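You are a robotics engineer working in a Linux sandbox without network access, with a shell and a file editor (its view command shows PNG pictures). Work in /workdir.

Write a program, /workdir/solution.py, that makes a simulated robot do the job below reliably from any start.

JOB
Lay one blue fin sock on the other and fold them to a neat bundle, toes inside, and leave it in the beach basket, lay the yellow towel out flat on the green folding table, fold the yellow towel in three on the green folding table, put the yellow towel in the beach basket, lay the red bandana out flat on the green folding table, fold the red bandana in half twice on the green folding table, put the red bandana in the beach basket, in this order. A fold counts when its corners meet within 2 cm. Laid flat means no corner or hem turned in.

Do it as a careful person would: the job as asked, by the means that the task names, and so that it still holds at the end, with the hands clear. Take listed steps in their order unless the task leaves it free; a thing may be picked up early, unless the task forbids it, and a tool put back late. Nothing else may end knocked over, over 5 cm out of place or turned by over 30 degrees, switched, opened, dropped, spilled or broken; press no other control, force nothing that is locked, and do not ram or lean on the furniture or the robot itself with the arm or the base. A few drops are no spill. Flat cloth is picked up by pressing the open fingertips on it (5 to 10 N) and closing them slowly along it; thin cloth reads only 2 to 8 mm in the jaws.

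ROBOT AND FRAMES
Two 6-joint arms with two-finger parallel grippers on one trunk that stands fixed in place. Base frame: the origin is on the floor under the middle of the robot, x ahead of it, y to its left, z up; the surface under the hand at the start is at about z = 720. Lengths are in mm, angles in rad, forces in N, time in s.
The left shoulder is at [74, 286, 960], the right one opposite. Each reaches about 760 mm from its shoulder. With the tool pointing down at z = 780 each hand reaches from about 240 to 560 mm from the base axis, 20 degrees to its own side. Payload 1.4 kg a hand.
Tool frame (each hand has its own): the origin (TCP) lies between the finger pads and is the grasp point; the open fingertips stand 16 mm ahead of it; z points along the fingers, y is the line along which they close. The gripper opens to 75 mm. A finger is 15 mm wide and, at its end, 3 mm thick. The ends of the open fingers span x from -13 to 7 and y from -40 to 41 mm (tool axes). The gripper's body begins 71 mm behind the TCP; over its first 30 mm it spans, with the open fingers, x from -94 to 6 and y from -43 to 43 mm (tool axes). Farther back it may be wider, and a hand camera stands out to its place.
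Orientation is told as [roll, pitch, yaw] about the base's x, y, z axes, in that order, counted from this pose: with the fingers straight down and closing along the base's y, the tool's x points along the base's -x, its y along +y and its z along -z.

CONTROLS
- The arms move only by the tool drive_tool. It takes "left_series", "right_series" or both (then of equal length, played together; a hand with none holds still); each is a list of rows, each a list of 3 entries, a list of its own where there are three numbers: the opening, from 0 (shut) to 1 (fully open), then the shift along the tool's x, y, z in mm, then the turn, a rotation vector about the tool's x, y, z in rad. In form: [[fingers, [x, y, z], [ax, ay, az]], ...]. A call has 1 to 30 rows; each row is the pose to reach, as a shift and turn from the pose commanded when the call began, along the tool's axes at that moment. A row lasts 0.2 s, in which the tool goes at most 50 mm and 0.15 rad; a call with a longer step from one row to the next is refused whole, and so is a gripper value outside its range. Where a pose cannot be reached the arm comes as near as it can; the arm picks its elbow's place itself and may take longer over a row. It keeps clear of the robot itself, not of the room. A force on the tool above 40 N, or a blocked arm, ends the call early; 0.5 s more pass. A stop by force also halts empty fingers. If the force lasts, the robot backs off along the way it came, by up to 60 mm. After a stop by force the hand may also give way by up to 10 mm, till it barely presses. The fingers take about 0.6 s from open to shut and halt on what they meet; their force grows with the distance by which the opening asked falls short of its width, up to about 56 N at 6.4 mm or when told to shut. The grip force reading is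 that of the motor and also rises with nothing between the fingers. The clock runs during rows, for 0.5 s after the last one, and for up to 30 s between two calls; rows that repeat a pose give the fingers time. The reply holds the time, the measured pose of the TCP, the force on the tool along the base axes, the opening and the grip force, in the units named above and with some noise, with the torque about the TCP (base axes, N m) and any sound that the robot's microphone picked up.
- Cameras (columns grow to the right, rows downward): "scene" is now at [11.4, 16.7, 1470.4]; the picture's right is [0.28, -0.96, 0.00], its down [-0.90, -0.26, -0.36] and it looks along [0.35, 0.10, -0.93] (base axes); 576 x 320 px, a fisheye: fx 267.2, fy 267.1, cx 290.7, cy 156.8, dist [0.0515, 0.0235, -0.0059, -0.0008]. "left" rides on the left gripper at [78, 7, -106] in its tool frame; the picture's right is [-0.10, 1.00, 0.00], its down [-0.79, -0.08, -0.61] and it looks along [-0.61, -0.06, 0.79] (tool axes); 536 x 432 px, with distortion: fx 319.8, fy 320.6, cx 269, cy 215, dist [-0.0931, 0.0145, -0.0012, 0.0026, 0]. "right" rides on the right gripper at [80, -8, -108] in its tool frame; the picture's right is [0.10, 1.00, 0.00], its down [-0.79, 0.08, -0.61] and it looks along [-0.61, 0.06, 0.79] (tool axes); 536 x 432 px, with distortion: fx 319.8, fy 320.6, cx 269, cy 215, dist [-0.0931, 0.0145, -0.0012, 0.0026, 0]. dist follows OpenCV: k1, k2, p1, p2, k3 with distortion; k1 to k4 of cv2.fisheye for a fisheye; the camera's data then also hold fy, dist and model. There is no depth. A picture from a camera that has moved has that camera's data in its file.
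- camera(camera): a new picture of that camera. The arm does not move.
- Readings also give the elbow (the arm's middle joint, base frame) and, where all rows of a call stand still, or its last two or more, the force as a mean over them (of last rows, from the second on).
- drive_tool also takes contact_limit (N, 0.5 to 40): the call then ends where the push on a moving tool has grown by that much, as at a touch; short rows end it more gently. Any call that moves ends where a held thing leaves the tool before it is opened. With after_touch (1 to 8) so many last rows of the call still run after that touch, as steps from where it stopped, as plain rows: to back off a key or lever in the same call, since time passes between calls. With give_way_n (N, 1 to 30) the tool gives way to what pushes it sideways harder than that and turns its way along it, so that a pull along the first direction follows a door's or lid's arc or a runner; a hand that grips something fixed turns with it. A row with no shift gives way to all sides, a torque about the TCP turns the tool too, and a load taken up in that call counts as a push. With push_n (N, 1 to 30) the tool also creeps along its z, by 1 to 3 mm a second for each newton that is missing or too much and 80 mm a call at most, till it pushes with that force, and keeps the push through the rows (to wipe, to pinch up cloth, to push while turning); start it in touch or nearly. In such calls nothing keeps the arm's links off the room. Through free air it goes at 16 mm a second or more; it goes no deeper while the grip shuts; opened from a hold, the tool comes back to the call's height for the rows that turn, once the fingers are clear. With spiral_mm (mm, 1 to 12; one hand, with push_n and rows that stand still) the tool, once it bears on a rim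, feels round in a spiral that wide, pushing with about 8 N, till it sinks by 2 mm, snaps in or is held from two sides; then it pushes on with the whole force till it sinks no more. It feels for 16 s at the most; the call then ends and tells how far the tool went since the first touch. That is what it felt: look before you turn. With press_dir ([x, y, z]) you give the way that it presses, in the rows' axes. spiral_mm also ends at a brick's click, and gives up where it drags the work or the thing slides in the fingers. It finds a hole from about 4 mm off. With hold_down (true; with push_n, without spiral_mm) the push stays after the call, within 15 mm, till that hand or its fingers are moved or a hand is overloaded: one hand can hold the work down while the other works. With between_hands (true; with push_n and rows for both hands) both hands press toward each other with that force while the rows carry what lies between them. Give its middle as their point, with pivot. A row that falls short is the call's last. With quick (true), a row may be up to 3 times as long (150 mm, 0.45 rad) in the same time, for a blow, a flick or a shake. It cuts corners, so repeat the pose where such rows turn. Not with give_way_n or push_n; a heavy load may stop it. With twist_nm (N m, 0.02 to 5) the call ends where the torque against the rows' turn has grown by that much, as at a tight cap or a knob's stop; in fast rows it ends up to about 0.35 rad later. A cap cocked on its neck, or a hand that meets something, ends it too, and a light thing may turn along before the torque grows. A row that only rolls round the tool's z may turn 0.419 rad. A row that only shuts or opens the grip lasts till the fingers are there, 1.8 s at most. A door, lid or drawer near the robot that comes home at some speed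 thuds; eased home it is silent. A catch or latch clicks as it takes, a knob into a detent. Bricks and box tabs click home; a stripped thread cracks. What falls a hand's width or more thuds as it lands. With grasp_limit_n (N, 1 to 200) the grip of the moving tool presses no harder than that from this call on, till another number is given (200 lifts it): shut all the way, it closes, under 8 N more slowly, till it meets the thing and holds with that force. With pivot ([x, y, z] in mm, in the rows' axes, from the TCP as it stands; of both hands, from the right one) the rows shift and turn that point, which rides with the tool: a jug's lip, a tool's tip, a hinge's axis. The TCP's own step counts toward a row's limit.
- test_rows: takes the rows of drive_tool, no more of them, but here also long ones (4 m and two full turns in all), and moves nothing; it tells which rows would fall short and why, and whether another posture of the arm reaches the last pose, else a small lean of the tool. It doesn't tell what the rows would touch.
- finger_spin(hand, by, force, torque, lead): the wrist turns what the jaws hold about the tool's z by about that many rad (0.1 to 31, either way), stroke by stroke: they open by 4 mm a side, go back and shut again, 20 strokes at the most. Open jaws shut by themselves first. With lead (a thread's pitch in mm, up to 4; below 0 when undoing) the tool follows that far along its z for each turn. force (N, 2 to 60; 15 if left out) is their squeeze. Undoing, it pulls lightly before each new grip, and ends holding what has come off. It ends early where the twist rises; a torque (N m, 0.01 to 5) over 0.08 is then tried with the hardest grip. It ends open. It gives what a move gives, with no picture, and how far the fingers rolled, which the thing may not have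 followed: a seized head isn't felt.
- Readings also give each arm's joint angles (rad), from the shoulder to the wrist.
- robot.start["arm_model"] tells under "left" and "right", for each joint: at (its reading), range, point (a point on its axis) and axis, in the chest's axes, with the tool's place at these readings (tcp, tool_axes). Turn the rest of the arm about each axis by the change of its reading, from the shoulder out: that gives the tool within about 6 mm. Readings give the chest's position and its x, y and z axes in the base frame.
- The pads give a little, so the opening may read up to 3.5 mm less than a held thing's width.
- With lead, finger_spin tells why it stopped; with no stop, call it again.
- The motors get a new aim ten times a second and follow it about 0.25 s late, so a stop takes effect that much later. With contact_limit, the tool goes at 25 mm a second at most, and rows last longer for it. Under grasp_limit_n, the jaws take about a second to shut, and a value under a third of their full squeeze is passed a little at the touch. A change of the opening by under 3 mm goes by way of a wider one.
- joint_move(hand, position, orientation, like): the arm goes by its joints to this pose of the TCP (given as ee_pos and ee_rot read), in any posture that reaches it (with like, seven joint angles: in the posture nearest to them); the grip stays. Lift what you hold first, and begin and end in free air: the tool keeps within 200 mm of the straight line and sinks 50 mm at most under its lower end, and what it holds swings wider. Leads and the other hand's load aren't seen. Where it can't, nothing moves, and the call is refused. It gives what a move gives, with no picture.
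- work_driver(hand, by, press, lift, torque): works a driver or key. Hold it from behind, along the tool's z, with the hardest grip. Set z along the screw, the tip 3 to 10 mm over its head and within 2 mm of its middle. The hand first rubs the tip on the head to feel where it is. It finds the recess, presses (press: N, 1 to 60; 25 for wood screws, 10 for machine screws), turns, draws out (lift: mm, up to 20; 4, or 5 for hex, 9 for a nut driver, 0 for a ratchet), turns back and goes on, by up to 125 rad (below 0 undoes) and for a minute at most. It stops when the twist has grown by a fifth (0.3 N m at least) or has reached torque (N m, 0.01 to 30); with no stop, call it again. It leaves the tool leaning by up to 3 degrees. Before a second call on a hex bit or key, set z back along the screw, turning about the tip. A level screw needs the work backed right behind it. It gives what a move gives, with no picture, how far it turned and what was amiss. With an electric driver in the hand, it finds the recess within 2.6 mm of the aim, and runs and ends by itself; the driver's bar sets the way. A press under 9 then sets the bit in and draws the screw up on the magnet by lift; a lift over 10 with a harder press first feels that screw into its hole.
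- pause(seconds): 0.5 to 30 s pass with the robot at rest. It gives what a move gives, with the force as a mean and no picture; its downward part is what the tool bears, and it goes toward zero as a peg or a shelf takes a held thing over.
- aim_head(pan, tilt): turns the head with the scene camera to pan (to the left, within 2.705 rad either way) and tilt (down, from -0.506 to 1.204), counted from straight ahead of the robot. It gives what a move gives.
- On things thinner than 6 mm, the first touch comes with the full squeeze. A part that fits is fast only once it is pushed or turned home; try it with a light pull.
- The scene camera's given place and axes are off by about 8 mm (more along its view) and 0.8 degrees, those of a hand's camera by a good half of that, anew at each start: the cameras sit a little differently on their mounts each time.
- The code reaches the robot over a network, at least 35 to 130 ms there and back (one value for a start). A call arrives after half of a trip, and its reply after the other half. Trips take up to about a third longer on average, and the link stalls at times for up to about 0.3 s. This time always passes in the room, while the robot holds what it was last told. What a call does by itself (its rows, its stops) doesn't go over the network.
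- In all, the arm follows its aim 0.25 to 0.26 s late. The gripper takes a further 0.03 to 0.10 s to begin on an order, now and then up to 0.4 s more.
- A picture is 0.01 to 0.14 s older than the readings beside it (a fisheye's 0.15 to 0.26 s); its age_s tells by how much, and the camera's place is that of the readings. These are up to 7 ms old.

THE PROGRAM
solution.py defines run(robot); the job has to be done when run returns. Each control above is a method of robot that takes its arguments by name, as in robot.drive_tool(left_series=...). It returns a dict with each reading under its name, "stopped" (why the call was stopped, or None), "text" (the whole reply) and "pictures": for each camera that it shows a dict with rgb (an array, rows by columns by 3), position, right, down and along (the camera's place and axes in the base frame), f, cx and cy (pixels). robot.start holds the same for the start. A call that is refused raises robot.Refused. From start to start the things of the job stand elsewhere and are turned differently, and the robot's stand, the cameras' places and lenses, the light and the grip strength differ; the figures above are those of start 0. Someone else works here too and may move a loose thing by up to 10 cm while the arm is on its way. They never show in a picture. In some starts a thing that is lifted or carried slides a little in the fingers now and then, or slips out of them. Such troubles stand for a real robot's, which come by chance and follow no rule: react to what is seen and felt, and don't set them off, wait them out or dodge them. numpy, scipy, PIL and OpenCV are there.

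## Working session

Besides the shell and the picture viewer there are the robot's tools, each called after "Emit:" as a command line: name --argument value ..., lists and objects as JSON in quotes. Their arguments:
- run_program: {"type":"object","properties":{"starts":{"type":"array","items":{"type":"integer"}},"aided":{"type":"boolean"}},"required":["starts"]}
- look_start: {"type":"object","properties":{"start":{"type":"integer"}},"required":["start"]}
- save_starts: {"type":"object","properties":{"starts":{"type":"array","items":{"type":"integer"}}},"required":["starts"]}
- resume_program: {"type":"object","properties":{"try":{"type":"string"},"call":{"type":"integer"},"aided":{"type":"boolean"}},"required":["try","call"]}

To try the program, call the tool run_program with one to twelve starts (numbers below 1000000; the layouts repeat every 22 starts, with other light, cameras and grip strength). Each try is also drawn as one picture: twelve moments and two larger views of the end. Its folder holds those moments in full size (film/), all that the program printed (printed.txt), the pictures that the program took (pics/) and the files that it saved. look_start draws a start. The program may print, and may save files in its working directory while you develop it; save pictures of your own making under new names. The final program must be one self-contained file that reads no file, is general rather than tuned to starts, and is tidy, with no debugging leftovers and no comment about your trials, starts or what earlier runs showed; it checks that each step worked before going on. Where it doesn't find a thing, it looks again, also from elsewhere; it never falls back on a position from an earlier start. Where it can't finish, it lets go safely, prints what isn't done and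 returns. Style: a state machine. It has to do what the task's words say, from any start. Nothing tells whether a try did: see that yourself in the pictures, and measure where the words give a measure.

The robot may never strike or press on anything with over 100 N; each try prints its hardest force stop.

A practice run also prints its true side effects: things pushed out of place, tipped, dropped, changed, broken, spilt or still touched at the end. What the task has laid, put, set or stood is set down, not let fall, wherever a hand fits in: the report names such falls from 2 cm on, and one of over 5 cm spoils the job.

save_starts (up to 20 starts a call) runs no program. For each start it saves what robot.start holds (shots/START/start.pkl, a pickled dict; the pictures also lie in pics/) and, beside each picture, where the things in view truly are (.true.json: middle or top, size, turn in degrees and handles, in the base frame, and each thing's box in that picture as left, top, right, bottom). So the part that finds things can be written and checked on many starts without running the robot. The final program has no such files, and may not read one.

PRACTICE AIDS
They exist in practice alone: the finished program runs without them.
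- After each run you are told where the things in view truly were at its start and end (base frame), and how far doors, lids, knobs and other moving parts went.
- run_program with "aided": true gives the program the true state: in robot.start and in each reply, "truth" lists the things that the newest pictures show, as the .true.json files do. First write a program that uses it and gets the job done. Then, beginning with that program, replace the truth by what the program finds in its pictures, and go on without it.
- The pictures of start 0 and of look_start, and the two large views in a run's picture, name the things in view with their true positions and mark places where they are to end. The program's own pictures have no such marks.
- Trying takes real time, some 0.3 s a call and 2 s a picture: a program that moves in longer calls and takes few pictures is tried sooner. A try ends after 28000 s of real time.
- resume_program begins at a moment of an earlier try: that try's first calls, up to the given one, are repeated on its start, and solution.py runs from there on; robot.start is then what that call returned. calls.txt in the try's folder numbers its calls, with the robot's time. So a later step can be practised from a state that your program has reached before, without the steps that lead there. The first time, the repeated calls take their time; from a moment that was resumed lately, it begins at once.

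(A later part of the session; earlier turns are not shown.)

View /workdir/tmp/a.png

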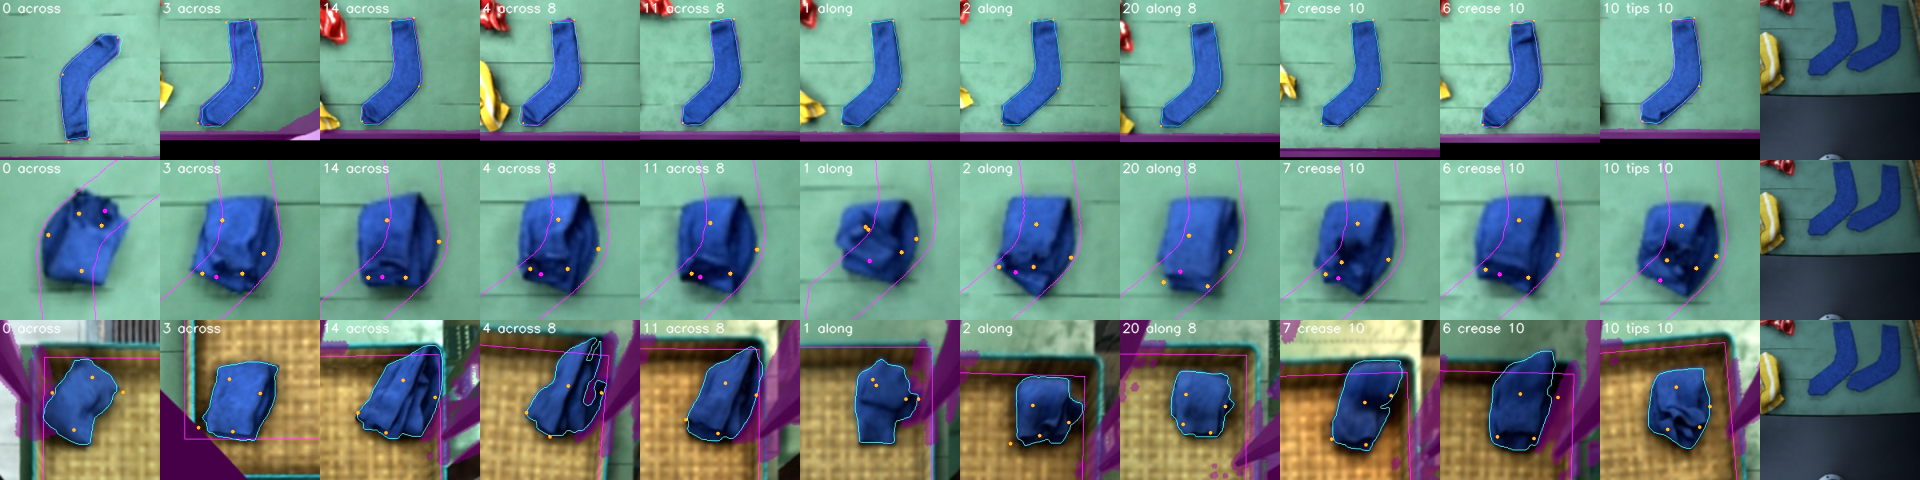

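```bash
cd /workdir && wc -l src/*.py && cat src/f_bench.py
```

```text
   250 src/a_geometry.py
   251 src/b_vision.py
   234 src/c_rig.py
    98 src/d_calib.py
   239 src/e_plan.py
   349 src/f_bench.py
   150 src/g_cloth.py
    65 src/h_socks.py
   424 src/i_spread.py
   143 src/j_socks.py
   221 src/k_fold.py
    65 src/l_job.py
  2489 total
# ---------------------------------------------------------------- the table and what the hands do on it

TRAVEL_HEIGHT = 150.0
PINCH_FORCE = 6.0
SLIDE_FORCE = 4.0
SLIDE_STRETCH = 8.0


def run_through(flags, index):
    """The first and last index of the longest run of true flags that comes near index."""
    labels, count = ndimage.label(flags)
    runs = [np.nonzero(labels == i + 1)[0] for i in range(count)]
    runs = [run for run in runs if run[0] - 30 < index < run[-1] + 30 and len(run) > 100]
    if not runs:
        raise Setback("the green table is not in view")
    return max(runs, key=len)[[0, -1]]


def find_table(chart, basket):
    """The table's top, as far as it is seen, up to the basket's outer side."""
    green = chart.mask("green")
    cloths = grown(chart.mask("blue") | chart.mask("yellow") | chart.mask("red"), 3)
    share = green.astype(float) / np.maximum((chart.seen & ~cloths | green)[abs(chart.grid[:, 0, 1]) < 400].sum(0), 60)
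    xs, ys = chart.grid[0, :, 0], chart.grid[:, 0, 1]
    near, far = run_through(share[abs(ys) < 400].sum(0) > 0.3, np.searchsorted(xs, 400))
    side = np.sign(basket.centre[1])
    covered = (green | (basket.inside(chart.grid) > -25))[:, near:far].mean(1) > 0.15
    right, left = run_through(covered & (side * ys < (side * basket.corners()[:, 1]).max()), np.searchsorted(ys, 0))
    low, high = np.array([xs[near], ys[right]]), np.array([xs[far], ys[left]])
    return Rect((low + high) / 2, 0.0, high - low)


def rim_lines(chart):
    """How much each cell of a chart looks like a piece of the basket's thin teal rim."""
    r, g, b = cv2.GaussianBlur(chart.image, (0, 0), 1).transpose(2, 0, 1)
    teal = (b - r) / (r + g + b + 0.3) * chart.seen
    ridges = np.clip(cv2.morphologyEx(teal, cv2.MORPH_TOPHAT, disc(12 / chart.step)), 0, 0.15)
    return cv2.GaussianBlur(ridges, (0, 0), 4 / chart.step) * shrunk(chart.seen, 3)


def find_basket(chart):
    """The basket's rim round its weave, on a chart drawn at the rim's height."""
    rim = rim_lines(chart)
    weave = shrunk(grown(chart.mask("tan"), 1), 1)
    parts = pieces(grown(shrunk(weave, 20 / chart.step), 20 / chart.step), 45000 / chart.step**2)
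    guesses = [Rect.around(chart.grid[part]) for part in parts]
    fits = [fitted_rim(chart, rim, guess) for guess in guesses if guess.size.max() < 600]
    strength, basket = max(fits, key=lambda fit: fit[0], default=(0.0, None))
    note("rim", [round(f[0], 3) for f in fits])  # dbg
    if strength < 0.08:
        raise Setback("the basket is not in view")
    return basket


def fitted_rim(chart, rim, guess):
    """Moves each side of a guessed rectangle onto the strongest line beside it."""
    best = (-1.0, None)
    shifts = np.arange(-20, 36, 2.0)
    for angle in guess.angle + np.radians(np.arange(-4, 4.1, 0.5)):
        axes = Rect(guess.centre, angle, guess.size).axes
        total, sides = 0.0, np.zeros((2, 2))
        for i, j in itertools.product(range(2), range(2)):
            offsets = (2 * j - 1) * (guess.size[i] / 2 + shifts)
            along = np.linspace(-0.4, 0.4, 60)[:, None] * guess.size[1 - i] * axes[1 - i]
            strength = chart.at(rim, guess.centre + offsets[:, None, None] * axes[i] + along).mean(1)
            total, sides[i, j] = total + strength.max(), offsets[strength.argmax()]
        if total > best[0]:
            best = total, Rect(guess.centre + sides.mean(1) @ axes, angle, sides[:, 1] - sides[:, 0])
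    return best


def matched_rim(chart, basket):
    """The basket moved to where its rim shows on a chart, if that is clearly elsewhere."""
    rim, best = np.float32(rim_lines(chart)), (-1.0, basket)
    reach = int(np.linalg.norm(basket.size) / 2 / chart.step) + 2
    for angle in basket.angle + np.radians(np.arange(-24, 24.1, 1.0)):
        stamp = np.zeros((2 * reach + 1,) * 2, np.float32)
        cv2.polylines(stamp, [np.int32(np.round(Rect((0, 0), angle, basket.size).corners() / chart.step + reach))], True, 1)
        _, score, _, cell = cv2.minMaxLoc(cv2.matchTemplate(rim, stamp / stamp.sum(), cv2.TM_CCORR))
        if score > best[0]:
            best = score, Rect(chart.low + chart.step * (np.array(cell) + reach), angle, basket.size)
    before = rim[abs(basket.inside(chart.grid)) < chart.step / 2].mean()
    note("basket", before * 100, best[0] * 100, best[1].centre - basket.centre, best[1].angle - basket.angle)  # dbg
    return best[1] if best[0] > max(0.015, 1.5 * before) else basket


class Bench:
    """The table, the basket, and the basic handgrips."""

    RIM_HEIGHT = 40.0

    def __init__(self, rig):
        self.rig = rig
        self.table = None
        self.basket = None

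    @property
    def near(self):
        """The x from which on things lie on the table and in view."""
        return max(self.table.corners()[0][0], 200.0)

    @property
    def middle(self):
        """The y of the middle of the working space."""
        return self.midway(275.0)

    @property
    def basket_hand(self):
        return "left" if self.basket.centre[1] > 0 else "right"

    def midway(self, room):
        """The y nearest to between the arms that leaves so much room toward the table's end and the basket."""
        right, left = self.table.corners()[[0, 2], 1]
        if self.basket_hand == "right":
            right = self.basket.corners()[:, 1].max()
        else:
            left = self.basket.corners()[:, 1].min()
        return float(np.clip(0.0, right + room, left - room))

    def by_basket(self, ahead, aside):
        """The place so far from the basket's middle, ahead and away from the robot's middle."""
        return self.basket.centre + np.array([ahead, aside * SIDE[self.basket_hand]]) @ self.basket.axes

    def over_rim(self, hand, pose):
        """The pose, raised as far as is needed to keep the gripper's body off the basket's rim."""
        if pose is None:
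            raise Setback("the basket is out of reach")
        balls = pose_balls(hand, pose)[1:len(TOOL_BALLS)]
        beside = abs(self.basket.inside(balls[:, :2]))
        lows = balls[:, 2] - np.sqrt(np.maximum((balls[:, 3] + 6)**2 - beside**2, 0))
        lowest_point = lows[beside < balls[:, 3] + 6].min(initial=math.inf)
        return altered(pose, rise=max(0.0, TABLE_Z + self.RIM_HEIGHT - lowest_point))

    # -- getting about

    def travel(self, goals, clearance=TRAVEL_HEIGHT):
        """Takes empty hands to these poses, over everything that lies on the table and clear of each other."""
        starts = {hand: self.rig.pose(hand) for hand in HANDS}
        for paths in plan_travel(starts, {**starts, **goals}, clearance):
            self.rig.move(paths, speed=420.0, turn_rate=1.3, quick=True)

    def roomy(self, hand, pose):
        """Whether the arm keeps to the room over the table, or to the robot's own width."""
        reach = 560.0 if self.table is None else max(560.0, (SIDE[hand] * self.table.corners()[:, 1]).max() + 25)
        balls = pose_balls(hand, pose)
        return (SIDE[hand] * balls[:, 1] + np.minimum(balls[:, 3], 54)).max() < reach

    def parking(self, hand, bearing):
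        """The arm drawn in, and swung outward by up to this angle."""
        poses = [stance(hand, ARM_BASE[hand] + 270 * direction(angle * SIDE[hand]), 215, gap=50)
                 for angle in np.arange(bearing, min(bearing, 0.3) - 0.05, -0.1)]
        return next((pose for pose in poses if self.roomy(hand, pose)), poses[-1])

    def park(self, hands=HANDS, wide=False):
        """Swings the arms out of the head camera's view of the table's middle."""
        self.travel({hand: self.parking(hand, 1.2 if wide else 0.55) for hand in hands})
        for hand in hands:
            self.rig.anchor(hand)

    # -- looking

    def overview(self, pan=0.0, height=3.0):
        low, _, high, _ = self.table.corners(margin=30)
        return Chart(self.rig.look_from_head(pan), low, high, 2.0, height)

    def survey(self):
        """Finds the table and the basket."""
        self.park(wide=True)
        views = [self.rig.look_from_head(pan) for pan in (0.6, -0.6, 0.0)][::-1]
        level, at_rim = ([Chart(view, (120, -1150), (1050, 1150), 3.0, height) for view in views]
                         for height in (0.0, self.RIM_HEIGHT))
        for charts in (level, at_rim):
            for other in charts[1:]:
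                charts[0].complete_with(other)
        self.basket = find_basket(at_rim[0])
        self.table = find_table(level[0], self.basket)
        note("table", self.table.centre, self.table.size, "basket", self.basket.centre, self.basket.size, self.basket.angle)  # dbg
        show("survey", at_rim[0], [self.basket.corners(), self.table.corners()])  # dbg

    def track_basket(self):
        """Looks where the basket stands now, from the hand beside it and from the head; returns the hand's view."""
        hand, centre = self.basket_hand, self.basket.centre
        views = [self.rig.look_from_head(0.6 * SIDE[hand]), self.rig.look_from_hand(hand)]
        wide, close = (Chart(view, centre - 390, centre + 390, 3.0, self.RIM_HEIGHT) for view in views)
        wide.complete_with(close)
        self.basket = matched_rim(wide, self.basket)
        show("track", wide, [self.basket.corners()])  # dbg
        return views[1]

    def look_into_basket(self, colour):
        """The patches of this colour in and round the basket, as a hand's camera sees them from above."""
        hand, centre = self.basket_hand, self.basket.centre
        poses = (self.viewpoint(hand, centre + back * unit(ARM_BASE[hand] - centre), height)
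                 for back in sorted(range(-100, 300, 20), key=abs) for height in (340.0, 300.0, 260.0))
        self.travel({hand: self.over_rim(hand, next((pose for pose in poses if pose is not None), None))})
        chart = Chart(self.track_basket(), centre - 330, centre + 330, 2.0, 18.0)
        return chart.patches(colour, 2000, chart.seen & ~chart.mask("weave") & (self.table.inside(chart.grid) > -10))

    def on_table(self, chart):
        """The cells of a chart that show the table's top rather than the basket or the floor."""
        rim = self.basket.corners(margin=6)
        lean = 1 + self.RIM_HEIGHT / 700
        shadow = cv2.convexHull(np.vstack([rim, rim * lean]).astype(np.float32))[:, 0]
        return (self.table.inside(chart.grid) > -8) & ~chart.polygon(shadow) & chart.seen

    def close_look(self, hand, xy, radius=150.0, height=3.0):
        return Chart(self.rig.look_from_hand(hand), xy - radius, xy + radius, 1.0, height)

    def viewpoint(self, hand, target, height=200.0, twist=0.0):
        """A pose from which the hand's camera sees the target clear of the fingers."""
        yaw = outward(hand, target) + twist
        for tilt in np.arange(-0.25, 1.0, 0.05):
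            camera = tool_axes([0, 0, 0, 0.0, tilt, 0.0, 0]) @ [75.0, 0.0, -123.0]
            back = (height + camera[2]) * math.tan(tilt + 0.36) + camera[0]
            pose = stance(hand, target - back * direction(yaw), height, yaw, tilt, JAW, max_tilt=tilt, min_tilt=tilt)
            if pose is not None:
                return pose
        return None

    def calibrate(self):
        """Matches the hands to the head camera, by the socks' outlines and light touches on the table."""
        rig = self.rig
        self.park(wide=True)
        rig.mounts["scene"] = np.zeros(6)
        scene = rig.look_from_head()
        chart = Chart(scene, *self.table.corners()[[0, 2]], 2.0, Calibration.LEVEL - TABLE_Z)
        socks = chart.patches("blue", 8000, self.on_table(chart))
        if not socks:
            raise Setback("the socks are not in view")
        calibration = Calibration(scene, socks)
        middle = np.mean([sock.centre for sock in socks], axis=0)
        bare = chart.grid[chart.depth(grown(chart.mask("green"), 2) & self.on_table(chart)) > 60][::7]
        for hand in HANDS:
            arm = rig.arms[hand]
            shots = [(middle, 260, 0.0), (middle, 230, -0.8), (middle, 230, 0.8), (middle - [70, 0], 130, 0.0),
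                     (middle + [90, 0], 150, 0.4 * SIDE[hand]), (middle, 190, -0.3 * SIDE[hand]), (middle, 330, 0.0)]
            poses = [self.viewpoint(hand, *shot) for shot in shots]
            for pose in [pose for pose in poses if pose is not None][:5]:
                self.travel({hand: pose}, clearance=130)
                rig.wait(0.5)
                calibration.add_picture(arm, rig.snapshot(hand), "blue")
            for wish, tilt in (((280, 130 * SIDE[hand]), 0.0), ((570, 130 * SIDE[hand]), 0.45)):
                spots = (stance(hand, xy, 25, tilt=tilt, max_tilt=PINCH_TILT, gap=10)
                         for xy in bare[np.argsort(dist(bare, wish))][:300])
                pose = next((pose for pose in spots if pose is not None), None)
                if pose is not None:
                    self.travel({hand: pose})
                    if self.touch(hand, pose):
                        calibration.add_touch(arm)
            self.park([hand])
        if calibration.solve() > 3.0:
            raise Setback("the cameras do not agree on where the socks lie")
        calibration.apply(rig)

    def set_up(self):
        self.survey()
        self.calibrate()
        self.survey()
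        return DONE

    def touch(self, hand, pose):
        """Lowers the fingertips until the table holds them up."""
        for height in (-5, -12, -19, -26):
            self.rig.move({hand: altered(pose, height=height)}, speed=60)
            level = self.rig.arms[hand].tip()[2]
            if level - (TABLE_Z + height) > 9:
                return True
        return False

    # -- gripping

    def settle(self, goals, speed=120.0, tolerance=1.5):
        """Moves to these poses and takes out the sideways error that the joints' friction leaves."""
        self.rig.move({hand: [altered(goal, rise=25), goal] for hand, goal in goals.items()}, speed)
        errors = {hand: goal[:2] - self.rig.arms[hand].tip()[:2] for hand, goal in goals.items()}
        return {hand: altered(goal, goal[:2] + np.clip(errors[hand], -8, 8) * (dist(errors[hand], 0) > tolerance))
                for hand, goal in goals.items()}

    def press(self, poses, thickness, force):
        """Sets the fingertips on the cloth under these poses and presses on it."""
        poses = self.settle({hand: altered(pose, height=thickness + 10) for hand, pose in poses.items()})
        poses = {hand: altered(pose, height=thickness / 2) for hand, pose in poses.items()}
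        self.rig.move({hand: [pose, pressing(hand, pose, force)] for hand, pose in poses.items()}, speed=55)

    def slide(self, paths, thickness):
        """Presses the fingertips on the cloth and takes it along these paths, keeping it taut between the hands."""
        paths = {hand: [altered(pose, pose[:2] + stretch * unit(pose[:2] - other[:2]))
                        for pose, other, stretch in zip(path, paths[OTHER[hand]], np.linspace(0, SLIDE_STRETCH, len(path)))]
                 for hand, path in paths.items()}
        self.travel({hand: altered(path[0], height=HOVER) for hand, path in paths.items()})
        self.press({hand: path[0] for hand, path in paths.items()}, thickness, SLIDE_FORCE)
        self.rig.move({hand: [pressing(hand, pose, SLIDE_FORCE) for pose in path] for hand, path in paths.items()}, speed=80)
        self.rig.move({hand: [path[-1], altered(path[-1], height=HOVER)] for hand, path in paths.items()}, speed=130)

    def pinch(self, poses, thickness, shifts):
        """Presses the open fingertips on the cloth under these poses and closes them slowly along it."""
        rig = self.rig
        self.press(poses, thickness, PINCH_FORCE)
        note("pinch", {h: (rig.arms[h].tip().round(), rig.arms[h].force, round(rig.pose(h)[Z] - TABLE_Z)) for h in poses}, level=2)  # dbg
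        try:
            rig.play({hand: [altered(rig.pose(hand), rig.pose(hand)[:2] + (1 - share) * shifts[hand], gap=share * pose[GAP])
                             for share in (0.72, 0.45, 0.2, 0.0)] for hand, pose in poses.items()})
        except Setback:
            rig.play({hand: [altered(rig.pose(hand), gap=0.0)] for hand in poses})
        note("  width", {h: rig.arms[h].width for h in poses}, level=2)  # dbg

    def release(self, hands, gap=30.0):
        """Opens the hands and lifts them off."""
        opened = {hand: altered(self.rig.pose(hand), gap=min(JAW, self.rig.arms[hand].width + gap)) for hand in hands}
        self.rig.move(opened, speed=70)
        self.rig.move({hand: altered(pose, rise=45) for hand, pose in opened.items()}, speed=120)

    def smooth_out(self, ways, sweep=38.0):
        """Lets go with the inner fingers keeping still, and strokes the pinched cloth outward these ways."""
        paths = {}
        for hand, way in ways.items():
            arm = self.rig.arms[hand]
            gap = arm.width + 22
            poses = [altered(arm.pose, gap=gap)]
            for out in np.linspace(0, sweep, 5):
                place = np.maximum(arm.pose[:2] + (gap / 2 + out) * way, [PLATE_FRONT + 62, -math.inf])
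                try:
                    poses.append(arm.leaned_into_reach(altered(poses[0], place)))
                except Setback:
                    break
            paths[hand] = [altered(pose, rise=gap / 2 * abs(math.sin(pose[ROLL]))) for pose in (poses[:2][-1], poses[-1])]
        self.rig.move({hand: path[0] for hand, path in paths.items()}, speed=60)
        self.rig.move({hand: path[1] for hand, path in paths.items()}, speed=70)
        self.rig.move({hand: [altered(path[1], rise=25), altered(path[1], path[0][:2], rise=45, gap=JAW)]
                       for hand, path in paths.items()}, speed=130)

    def let_go(self):
        """Lays down whatever the hands hold, on the table or in the basket below them, and opens them."""
        rig, lowered = self.rig, {}
        shut = [hand for hand in HANDS if rig.pose(hand)[GAP] < 1]
        for hand in shut:
            pose = rig.pose(hand)
            height = pose[Z] - TABLE_Z
            if self.basket is not None and self.basket.inside(pose[:2]) > -40:
                lowered[hand] = altered(pose, height=min(height, self.RIM_HEIGHT + 10))
            elif height > 30:
                place = np.array([np.clip(pose[X] - 0.4 * height, min(pose[X], 290), 600), pose[Y]])
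                lowered[hand] = poise(hand, place, 20, pose[YAW], lean_of(pose) * (height < 150))
        try:
            if any(rig.arms[hand].holds() for hand in lowered):
                rig.move(lowered, speed=180)
        finally:
            if shut:
                self.release(shut)
```

```bash
cd /workdir && cat src/i_spread.py
```

```text
# ---------------------------------------------------------------- handling cloth

HANG_HEIGHT = 620.0
OVERTURN = 1.06
SMOOTH_SLIDE = 5200.0
# How much deeper each try of a pinch goes, and how far the hand rolls onto its outer finger for it.
PINCH_TRIES = ((0.0, 0.04), (8.0, 0.09), (18.0, 0.0))
LAYER_TRIES = ((0.0, 0.11), (0.0, 0.17), (6.0, 0.08), (10.0, 0.14), (10.0, 0.22))


def trailing(length, run):
    """(way gone, height) of a hand that lays a hanging cloth so that its end trails behind and does not tuck under."""
    lead = min(150.0, 0.35 * run)
    return [(0.0, length + 20), (0.3 * lead, length - 15), (lead, length - 0.5 * lead),
            ((lead + run) / 2, 0.42 * (length - 0.5 * lead)), (run - 25, 22.0), (run, 6.0)]


def rumpling(cells, flow, first, second):
    """How much two hands at these places push and shear, rather than pull, a cloth whose cells are to go these ways."""
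    offsets = cells - np.array([first, second])[:, None]
    ahead, aside = (offsets * flow).sum(-1), (offsets * perp(flow)).sum(-1)
    load = abs(aside.mean(1)).max() / (dist(first, second) + 1)
    return (0.5 + load) * (np.clip(ahead, 0, None)**2 + 0.4 * aside**2).min(0).mean()


class Handler:
    """Finds, takes and carries one kind of cloth."""

    def __init__(self, bench, fabric):
        self.bench, self.rig, self.fabric = bench, bench.rig, fabric
        self.chart = None

    def find(self):
        """The patches of this cloth on the table, largest first, from a view that shows them whole if any does."""
        bench, views = self.bench, []
        for wide, pan in ((False, 0.0), (True, 0.0), (True, 0.5), (True, -0.5)):
            bench.park(wide=wide)
            chart = bench.overview(pan)
            patches = chart.patches(self.fabric.colour, 3000, bench.on_table(chart))
            views.append((min((patch.real.mean() for patch in patches), default=-1.0), patches))
            if views[-1][0] > 0.97:
                break
        patches = max(views, key=lambda view: view[0])[1]
        if not patches:
            raise Setback(f"the {self.fabric.name} is not in view")
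        self.chart = patches[0].chart
        return patches

    def closer(self, hand, spot):
        """The spot as the hand's own camera sees it."""
        chart = self.bench.close_look(hand, spot.point)
        point = spot.sighted(chart.patches(self.fabric.colour, 600))
        if point is None:
            raise Setback(f"the {self.fabric.name} is not where it was seen")
        note("closer", hand, spot.point, point - spot.point, level=2)  # dbg
        show("close", chart, [], [point], self.fabric.colour)  # dbg
        return spot.shifted(point - spot.point)

    def left_behind(self, hand, spot):
        """Whether a layer of cloth still lies at the spot that this hand has lifted."""
        chart = self.bench.close_look(hand, spot.point, radius=40.0)
        offsets = chart.grid - spot.point
        tip = (abs(offsets @ spot.inward - 12) < 8) & (abs(offsets @ perp(spot.inward)) < 8) & chart.seen
        note("  behind", hand, tip.sum(), (chart.mask(self.fabric.colour) & tip).sum())  # dbg
        return (chart.mask(self.fabric.colour) & tip).sum() > 0.35 * max(tip.sum(), 60)

    def take(self, grips, steady=0.0, layered=False, dip=0.0, pad=0.0):
        """Pinches the spots and lifts them a little; tells how far inside each spot the cloth is held.

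        With steady, the inner finger keeps still, so that the rest of the cloth stays in place.
        With layered, the pinch is repeated until it has the lowest layer too.
        The pad is how much thicker than one layer all that lies under the fingers is.
        """
        bench, rig = self.bench, self.rig
        bench.travel({hand: altered(grip.pose, height=HOVER + pad, gap=70) for hand, grip in grips.items()})
        spots, bites = {hand: grip.spot for hand, grip in grips.items()}, {}
        for deeper, roll in LAYER_TRIES if layered else PINCH_TRIES:
            spots = {hand: self.closer(hand, spot) for hand, spot in spots.items()}
            poses = {hand: spot.pose(grips[hand].pose, deeper, dip + roll) for hand, spot in spots.items()}
            halves = {hand: pose[GAP] / 2 * spots[hand].closing(pose) for hand, pose in poses.items()}
            bites.update({hand: (spot.depth + deeper) * spot.inward for hand, spot in spots.items()})
            bench.pinch(poses, self.fabric.thickness + pad, {hand: steady * half for hand, half in halves.items()})
            w0 = {h: rig.arms[h].width for h in spots}  # dbg
            lifted = {hand: altered(pose, pose[:2] + (steady + 0.3 * layered) * halves[hand], 45 if layered else 14 + pad, gap=0)
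                      for hand, pose in poses.items()}
            try:
                rig.move(lifted, speed=110)
            except Setback:
                rig.move(lifted, speed=110)
            note("PINCH", self.fabric.name, deeper, roll, [(poses[h][:2].round(), round(wrap(heading(perp(grips[h].spot.inward)) - poses[h][YAW], math.pi), 2), round(poses[h][TILT], 2), w0[h], rig.arms[h].width, nearest(self.fabric.colour, rig.arms[h].tip())) for h in spots])  # dbg
            partial = [hand for hand in spots if layered and rig.arms[hand].holds() and self.left_behind(hand, spots[hand])]
            if partial:
                shots(rig, partial)  # dbg
                rig.move({hand: altered(lifted[hand], poses[hand][:2] + halves[hand], 9 + self.fabric.thickness)
                          for hand in partial}, speed=110)
                bench.smooth_out({hand: -spots[hand].inward for hand in partial})
            spots = {hand: spot for hand, spot in spots.items() if not rig.arms[hand].holds()}
            if not spots:
                return bites
            rig.move({hand: altered(poses[hand], height=HOVER + pad, gap=70) for hand in spots})
        raise Setback(f"the pinch missed the {self.fabric.name}")

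    def check_held(self, hands):
        if not all(self.rig.arms[hand].holds() for hand in hands):
            raise Setback(f"the {self.fabric.name} slipped out of the fingers")

    def hanging_length(self, hands):
        """How far the cloth reaches down from the hands."""
        x, y, z = np.mean([self.rig.arms[hand].tip() for hand in hands], axis=0)
        view = self.rig.look_from_head()
        ys, zs = np.meshgrid(y + np.arange(-260, 260, 4.0), np.arange(z, TABLE_Z, -4.0))
        where = view.pixels(np.stack([np.full_like(ys, x), ys, zs], -1)).astype(np.float32)
        cloth = shrunk(coloured(cv2.remap(view.image, where, None, cv2.INTER_LINEAR), self.fabric.colour), 1)
        parts = pieces(grown(cloth, 4), 300)
        if not parts:
            raise Setback(f"the {self.fabric.name} does not hang from the hands")
        return z - zs[parts[0] & cloth].min() + 4


class SheetHandler(Handler):
    """Lays out the towel or the bandana, and slides it about on the table."""

    def __init__(self, bench, fabric):
        super().__init__(bench, fabric)
        self.released, self.known, self.shunned = [], [], []
        self.diagonal, self.slides = False, 0
        self.way = direction(0.0)
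        self.chance = np.random.default_rng(0)

    def look(self):
        sheet = Sheet(self.find()[0], self.fabric)
        show(self.fabric.name, sheet.patch.chart, [], [sheet.patch.outline[sheet.hems > 0.5][::4] + 8 * sheet.patch.normals[sheet.hems > 0.5][::4], [c.point for c, f in sheet.corners if f > 0.5]], self.fabric.colour)  # dbg
        return sheet

    def both(self, steps, **pace):
        """Takes both hands through a list of wishes."""
        self.rig.move(clear_path(steps, {hand: self.rig.pose(hand) for hand in HANDS}), **pace)

    def trail(self, grip, worth):
        """Hangs the cloth from one hand and draws it out across the table, so that a corner comes last."""
        rig, hand, middle = self.rig, grip.hand, self.bench.middle
        self.take({hand: grip})
        held = rig.pose(hand)
        rig.move({hand: [altered(held, height=HOVER), poise(hand, [max(held[X], 300), held[Y]], 260, held[YAW]),
                         poise(hand, (480, middle), HANG_HEIGHT)]})
        length = min(self.hanging_length([hand]), math.hypot(*self.fabric.sides) - 15)
        start, end = np.array([500, middle - 210 * SIDE[hand]]), np.array([330, middle + 250 * SIDE[hand]])
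        note("length", length, lowest(self.fabric.colour, rig), level=2)  # dbg
        path = [poise(hand, start + along * unit(end - start), height)
                for along, height in trailing(length, dist(start, end))]
        rig.move({hand: path[:4]}, speed=380, turn_rate=1.6, quick=True)
        rig.move({hand: path[4:]}, speed=170)
        self.bench.release([hand])
        self.remember([(end, worth)], diagonal=False)
        self.known.append((end + length * unit(start - end), 0.7))

    def remember(self, places, diagonal):
        """Notes where the hands let go, what those holds were worth, and whether they were opposite corners."""
        self.released, self.diagonal = [place for place, _ in places], diagonal
        self.known = [(place, 1.7 if diagonal else worth) for place, worth in places]
        self.shunned, self.slides = [], 0

    def laying_finish(self, left, right):
        """Where two hands hold the cloth up abreast, and by how much they turn for that."""
        swing = wrap(math.pi / 2 - heading(left.point - right.point))
        if abs(swing) > 1.2:
            return []
        return [(self.aloft() + [0, SIDE[hand] * dist(left.point, right.point) / 2],
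                 swing + self.squaring(hand, wrap(heading(spot.inward) + swing))) for hand, spot in zip(HANDS, (left, right))]

    @staticmethod
    def squaring(hand, bearing):
        """The turn that leaves a held tip, whose cloth lies toward this bearing, pointing back at the robot if it can."""
        if -2.8 < SIDE[hand] * bearing < -math.pi / 2:
            if V.get("flip") == "B": return -SIDE[hand] * math.pi / 4 - bearing  # dbg
            return -bearing
        return wrap(-bearing, math.pi)

    def aloft(self):
        return np.array([450.0, self.bench.middle])

    def abreast(self, grips, x, height, span):
        """The wishes of two hands that hold the cloth up square to the robot."""
        return {hand: (np.array([x, self.bench.middle + SIDE[hand] * span / 2]), height,
                       grip.pose[YAW] + grip.turn,
                       np.array([max(0.0, height - 40) / 430, -SIDE[hand] * np.clip((340 - span) / 300, 0, 0.5)]))
                for hand, grip in grips.items()}

    def plan_hoist(self, grips):
        left, right = (grips[hand].pose[:2] for hand in HANDS)
        centre, span, swing = (left + right) / 2, dist(left, right), wrap(math.pi / 2 - heading(left - right))
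        steps = [{hand: (centre + share * (self.aloft() - centre) + turned(grip.pose[:2] - centre, share * swing) * (1 - 20 / span),
                         height, grip.pose[YAW] + share * grip.turn, (1 - share) * lean_of(grip.pose))
                  for hand, grip in grips.items()}
                 for share, height in ((0.0, HOVER), (0.12, 150), (0.3, 270), (0.55, 370), (0.8, 460), (1.0, 530))]
        steps[-1] = self.abreast(grips, self.aloft()[0], 530, span - 20)
        hoist = clear_path(steps, {hand: grip.pose for hand, grip in grips.items()})
        clear_path([self.abreast(grips, x, height, span - 20) for x, height in ((670, 450), (460, 220), (self.bench.near + 40, 8))],
                   {hand: hoist[hand][-1] for hand in HANDS})
        return hoist

    def tauten(self, grips):
        """Draws the hands apart till the cloth holds them back, and tells how far apart they then are."""
        rig = self.rig
        span = dist(*(rig.pose(hand)[:2] for hand in HANDS))
        for asked in np.arange(span + 20, 1.15 * math.hypot(*self.fabric.sides), 18):
            self.both([self.abreast(grips, self.aloft()[0], 530, asked)])
            self.check_held(HANDS)
            span = dist(*(arm.tip() for arm in rig.arms.values()))
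            if asked - span > 13:
                break
        return span

    def swing_out(self, grips, span, length):
        """Swings the hanging cloth away from the robot and draws it back, so that its hem lands trailing."""
        end, high = np.clip(640 - length, self.bench.near + 62, 310), min(length + 40, 540)
        self.both([self.abreast(grips, 440, max(0.75 * high, self.rig.pose("left")[Z] - TABLE_Z - 20), span - 12),
                   self.abreast(grips, 360, high, span - 12)], speed=330, turn_rate=1.0, quick=True)
        marks = [(440, high), (570, high), (670, high), (620, high - 25)]
        marks += list(zip((535, 460, 390), np.linspace(high - 25, max(0.2 * length, length - 270), 4)[1:]))
        self.rig.sweep(clear_path([self.abreast(grips, *mark, span - 12) for mark in marks],
                                  {hand: self.rig.pose(hand) for hand in HANDS}))
        self.both([self.abreast(grips, end + 45, 25, span - 3), self.abreast(grips, end, 8.0, span - 3)], speed=160)
        self.check_held(HANDS)

    def spread(self, grips, hoist, worths):
        """Hangs the cloth taut between both hands and lays it out, again if its far corners do not land free."""
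        rig, bench = self.rig, self.bench
        self.take(grips)
        rig.move(hoist, turn_rate=0.7)
        span = self.tauten(grips)
        length, tries = self.hanging_length(HANDS), 1
        note("taut", span, [(rig.arms[h].width, nearest(self.fabric.colour, rig.arms[h].tip())) for h in HANDS], "length", length, lowest(self.fabric.colour, rig), "flip", [int(g.spot.inward @ perp(grips["right"].spot.point - grips["left"].spot.point) < 0) for g in grips.values()], [round(rig.pose(h)[YAW], 1) for h in HANDS])  # dbg
        for held, hanging in (self.fabric.sides, self.fabric.sides[::-1]):
            if 0.8 * held < span < 1.04 * held and length > 0.8 * hanging:
                length, tries = min(length, hanging - 10), 3
        for attempt in range(tries):
            self.swing_out(grips, span, length)
            if attempt + 1 < tries:
                chart = bench.overview()
                sheets = [Sheet(patch, self.fabric) for patch in chart.patches(self.fabric.colour, 3000, bench.on_table(chart))]
                note("  lay", [round(f, 2) for c, f in sheets[0].corners]); show("held", chart, [], [], self.fabric.colour)  # dbg
                if sum(freedom > 0.5 for sheet in sheets for _, freedom in sheet.corners) >= 2:
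                    break
        self.remember([(rig.pose(hand)[:2], worths[grip.spot]) for hand, grip in grips.items()],
                      span > 0.92 * math.hypot(*self.fabric.sides))
        across = {hand: perp(direction(rig.pose(hand)[YAW])) for hand in HANDS}
        bench.smooth_out({hand: way * np.sign(way @ [-1, SIDE[hand]]) for hand, way in across.items()}, sweep=30)

    def rated_holds(self, sheet):
        """The sheet's holds, their worth amended by what the last handling showed."""
        holds = [hold for hold in sheet.holds() if self.bench.basket.inside(hold.point) < -45]
        points = [hold for hold in holds if hold.spot.pointed]
        for place, worth in self.known:
            hold = min(points, key=lambda hold: dist(hold.point, place), default=None)
            if hold and dist(hold.point, place) < 90:
                hold.worth = max(hold.worth, 0.6 * worth)
        for hold in holds:
            hold.worth *= 0.4**sum(dist(hold.point, place) < 45 for place in self.shunned)
        return holds

    def ranked_pairs(self, sheet, holds):
        pairs = []
        for pair in itertools.combinations(holds, 2):
            again = sum(any(dist(hold.point, place) < 65 for place in self.released) for hold in pair)
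            novelty = (0.1, 1.0, 0.1) if self.diagonal else (1.0, 1.0, 0.4)
            pairs.append((sheet.promise(*pair) * self.chance.uniform(0.85, 1.15) * novelty[again], pair))
        least = 0.04 if self.released else 0.5
        return sorted((pair for pair in pairs if pair[0] > least), key=lambda pair: -pair[0])[:40]

    def plan_spread(self, first, second):
        for grips in itertools.islice(two_hand_grips(first, second, self.laying_finish), 3):
            try:
                return grips, self.plan_hoist(grips)
            except Setback:
                continue
        return None

    def improve(self, sheet):
        """Picks the cloth up by its most promising holds and lays it out anew, or first turns them to the hands."""
        holds = self.rated_holds(sheet)
        pairs = self.ranked_pairs(sheet, holds)
        options = [(promise, pair, False) for promise, pair in pairs]
        if self.slides < 3 and sheet.openness() > 0.4:
            options += [(0.55 * promise, pair, True) for promise, pair in pairs[:4]]
        for promise, pair, slid in sorted(options, key=lambda option: -option[0]):
            spots = [hold.spot for hold in pair]
            if slid and self.present(sheet.patch, spots):
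                return
            plan = None if slid else self.plan_spread(*spots)
            if plan:
                note("pair", promise, pairs[0][0], [round(float(h.worth), 2) for h in pair], [np.r_[g.pose[:2].round(), g.pose[3:5], g.turn] for g in plan[0].values()])  # dbg
                self.shunned += [hold.point for hold in pair]
                self.spread(*plan, {hold.spot: hold.worth for hold in pair})
                return
        for hold in sorted(holds, key=lambda hold: -hold.worth):
            grip = one_hand_grip(hold.spot)
            if grip:
                note("single", hold.worth, grip.hand, grip.pose[[0, 1, 3, 4]])  # dbg
                self.shunned.append(hold.point)
                self.trail(grip, hold.worth)
                return
        raise Setback(f"the {self.fabric.name} lies out of reach")

    def lay_out(self):
        sheet = self.look()
        if sheet.openness() > 0.8 and sheet.flaw() < 0:
            self.way, self.slides = sheet.quad().way, 0
            return DONE
        self.improve(sheet)
        return AGAIN

    def make_room(self):
        """Moves the heap of this cloth a step further out of the working space and off the way to the basket."""
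        bench, heap = self.bench, self.find()[0]
        centre, entry = np.array([480.0, bench.middle]), bench.by_basket(100, -170)

        def clearance(points):
            return np.minimum(dist(points, centre) - 275, off_line(points, centre + [50, 0], entry) - 165)

        if (clearance(heap.cells()) < -10).mean() < 0.06 + 0.2 * bool(self.shunned):
            self.shunned = []
            return DONE
        places = self.chart.grid[::8, ::8].reshape(-1, 2)
        places = places[places[:, 0] > bench.near + 55]
        bare = self.chart.at(self.chart.depth(~(shrunk(self.chart.mask("yellow"), 2) & bench.on_table(self.chart))), places)
        free = np.minimum.reduce([bare, bench.table.inside(places), -bench.basket.inside(places)])
        places = places[free > 90]
        room = np.minimum(clearance(places), 130) + 0.2 * free[free > 90] - 0.03 * dist(places, heap.centre)
        reached = {hand: abs(dist(places, ARM_BASE[hand]) - 410) < 180 for hand in HANDS}
        aim = places[np.argmax(np.where(reached["left"] | reached["right"], room, -math.inf))]
        inner = self.chart.grid[self.chart.depth(heap.mask) > 20][::23]
        for hand in sorted(HANDS, key=lambda hand: dist(places[reached[hand]], aim).min(initial=math.inf)):
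            grips = (one_hand_grip(Bulk(point, (1, 0), math.pi), [hand]) for point in inner[np.argsort(dist(inner, heap.centre))])
            grip = next((grip for grip in grips if grip), None)
            if grip:
                own, room = places[reached[hand]], room[reached[hand]]
                end = own[dist(own, aim).argmin()]
                self.shift_heap(grip, own[np.argmax(room - 3 * abs(dist(own, end) - 90))], end)
                self.shunned = [end]
                return AGAIN
        raise Setback(f"the {self.fabric.name} lies out of reach")

    def shift_heap(self, grip, start, end):
        """Lifts the cloth and lowers it into a heap that reaches from start to end."""
        hand = grip.hand
        note("shift", hand, grip.pose[:2], start, end)  # dbg
        self.take({hand: grip}, pad=8.0)
        held = self.rig.pose(hand)
        marks = [(held[:2], 120), (0.7 * held[:2] + 0.3 * start, 400), (start, 480), (start, 260), (end, 110), (end, 35)]
        self.rig.move({hand: [poise(hand, place, height, outward(hand, place) + held[YAW] - outward(hand, held))
                              for place, height in marks]})
        self.bench.release([hand], gap=45)

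    # -- sliding

    def present(self, patch, spots):
        """Slides the cloth toward where both hands can take these two spots, if there is such a place."""
        first, second = (spot.point for spot in spots)
        abreast = wrap(math.pi / 2 - heading(first - second), math.pi)
        for turn in (abreast, abreast - math.copysign(math.pi, abreast)):
            ring, between = (turned(points - patch.centre, turn) for points in (patch.outline, (first + second) / 2))
            nearest_x = np.clip(600 - np.ptp(ring[:, 0]), self.bench.near + 50, 290)
            goal = np.array([nearest_x - ring[:, 0].min(), self.bench.middle - between[1]])
            if ((abs(turn) > 0.2 or dist(goal, patch.centre) > 25)
                    and self.plan_spread(*(spot.carried(patch.centre, goal, turn) for spot in spots))):
                self.slides += 1
                self.slide(patch, goal, np.clip(turn, -1.6, 1.6))
                return True
        return False

    def course(self, patch, goal, turn):
        """The places and turns of the cloth's centre on its way to the goal, giving the basket a berth."""
        marks, aside = [(patch.centre, 0.0)], unit(self.bench.by_basket(0, 1) - self.bench.basket.centre)
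        for done in np.linspace(0, 1, 9)[1:]:
            place = patch.centre + done * (goal - patch.centre)
            overlap = self.bench.basket.inside(place + turned(patch.outline - patch.centre, done * turn)).max()
            marks.append((place - max(0.0, overlap + 15) * aside, done * turn))
        return marks

    def plan_slide(self, patch, course):
        """The least rumpling with which two hands can press on the cloth and take it along, and their paths, if any."""
        chart, (goal, turn) = patch.chart, course[-1]
        cells, inner = (chart.grid[mask] - patch.centre for mask in (patch.mask, chart.depth(patch.mask) > 40))
        if not len(inner):
            return math.inf, None
        rays = [direction(angle) for angle in np.arange(0, 2 * math.pi, math.pi / 8)]
        arms = np.unique([share * inner[np.argmax(inner @ ray - narrow * abs(inner @ perp(ray)))] // 8 * 8 + 4
                          for ray in rays for share, narrow in ((1.0, 0.0), (1.0, 3.0), (0.7, 3.0))], axis=0)
        options = []
        for hand in HANDS:
            paths = [(arm, [poise(hand, place + turned(arm, angle), self.fabric.thickness / 2, angle - turn / 2)
                            for place, angle in course]) for arm in arms]
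            options.append([(arm, path, np.array([pose_balls(hand, pose) for pose in path])) for arm, path in paths
                            if all(pose is not None and dist(lean_of(pose), 0) < 0.75 for pose in path)])
        flow = unit(turned(goal - patch.centre, -turn / 4) + turn * perp(cells[::37]))
        rated = [(rumpling(cells[::37], flow, left[0], right[0]), left, right) for left, right in itertools.product(*options)]
        for rumple, left, right in sorted(rated, key=lambda option: option[0]):
            if balls_gap(left[2], right[2]).min() > ARMS_APART:
                return rumple, {hand: [altered(pose, gap=55) for pose in option[1]] for hand, option in zip(HANDS, (left, right))}
        return math.inf, None

    def slide(self, patch, goal, turn):
        """Slides the lying cloth under the fingertips toward the goal, as far as it goes smoothly in one stroke."""
        best = (math.inf, None, None)
        for shift, twist, toll in ((1.0, 1.0, 1.0), (1.0, 0.55, 1.15), (0.5, 0.55, 1.25), (0.5, 0.3, 1.6), (1.0, 0.0, 4.0)):
            if best[0] > SMOOTH_SLIDE * toll:
                course = self.course(patch, patch.centre + shift * (goal - patch.centre), OVERTURN * twist * turn)
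                rumple, paths = self.plan_slide(patch, course)
                note("  rumple", shift, twist, rumple, level=2)  # dbg
                best = min(best, (toll * max(rumple, SMOOTH_SLIDE), course, paths), key=lambda option: option[0])
        _, course, paths = best
        if not paths:
            raise Setback(f"the {self.fabric.name} cannot be slid from where it lies")
        goal, turn = course[-1][0], course[-1][1] / OVERTURN
        note("slide", patch.centre, goal, turn, round(best[0]), [np.r_[p[0][:2], p[-1][:2]].round() for p in paths.values()])  # dbg
        self.bench.slide(paths, self.fabric.thickness)

        def moved(place):
            return goal + turned(place - patch.centre, turn)

        self.released, self.shunned = list(map(moved, self.released)), list(map(moved, self.shunned))
        self.known = [(moved(place), worth) for place, worth in self.known]
        self.way = turned(self.way, turn)
```

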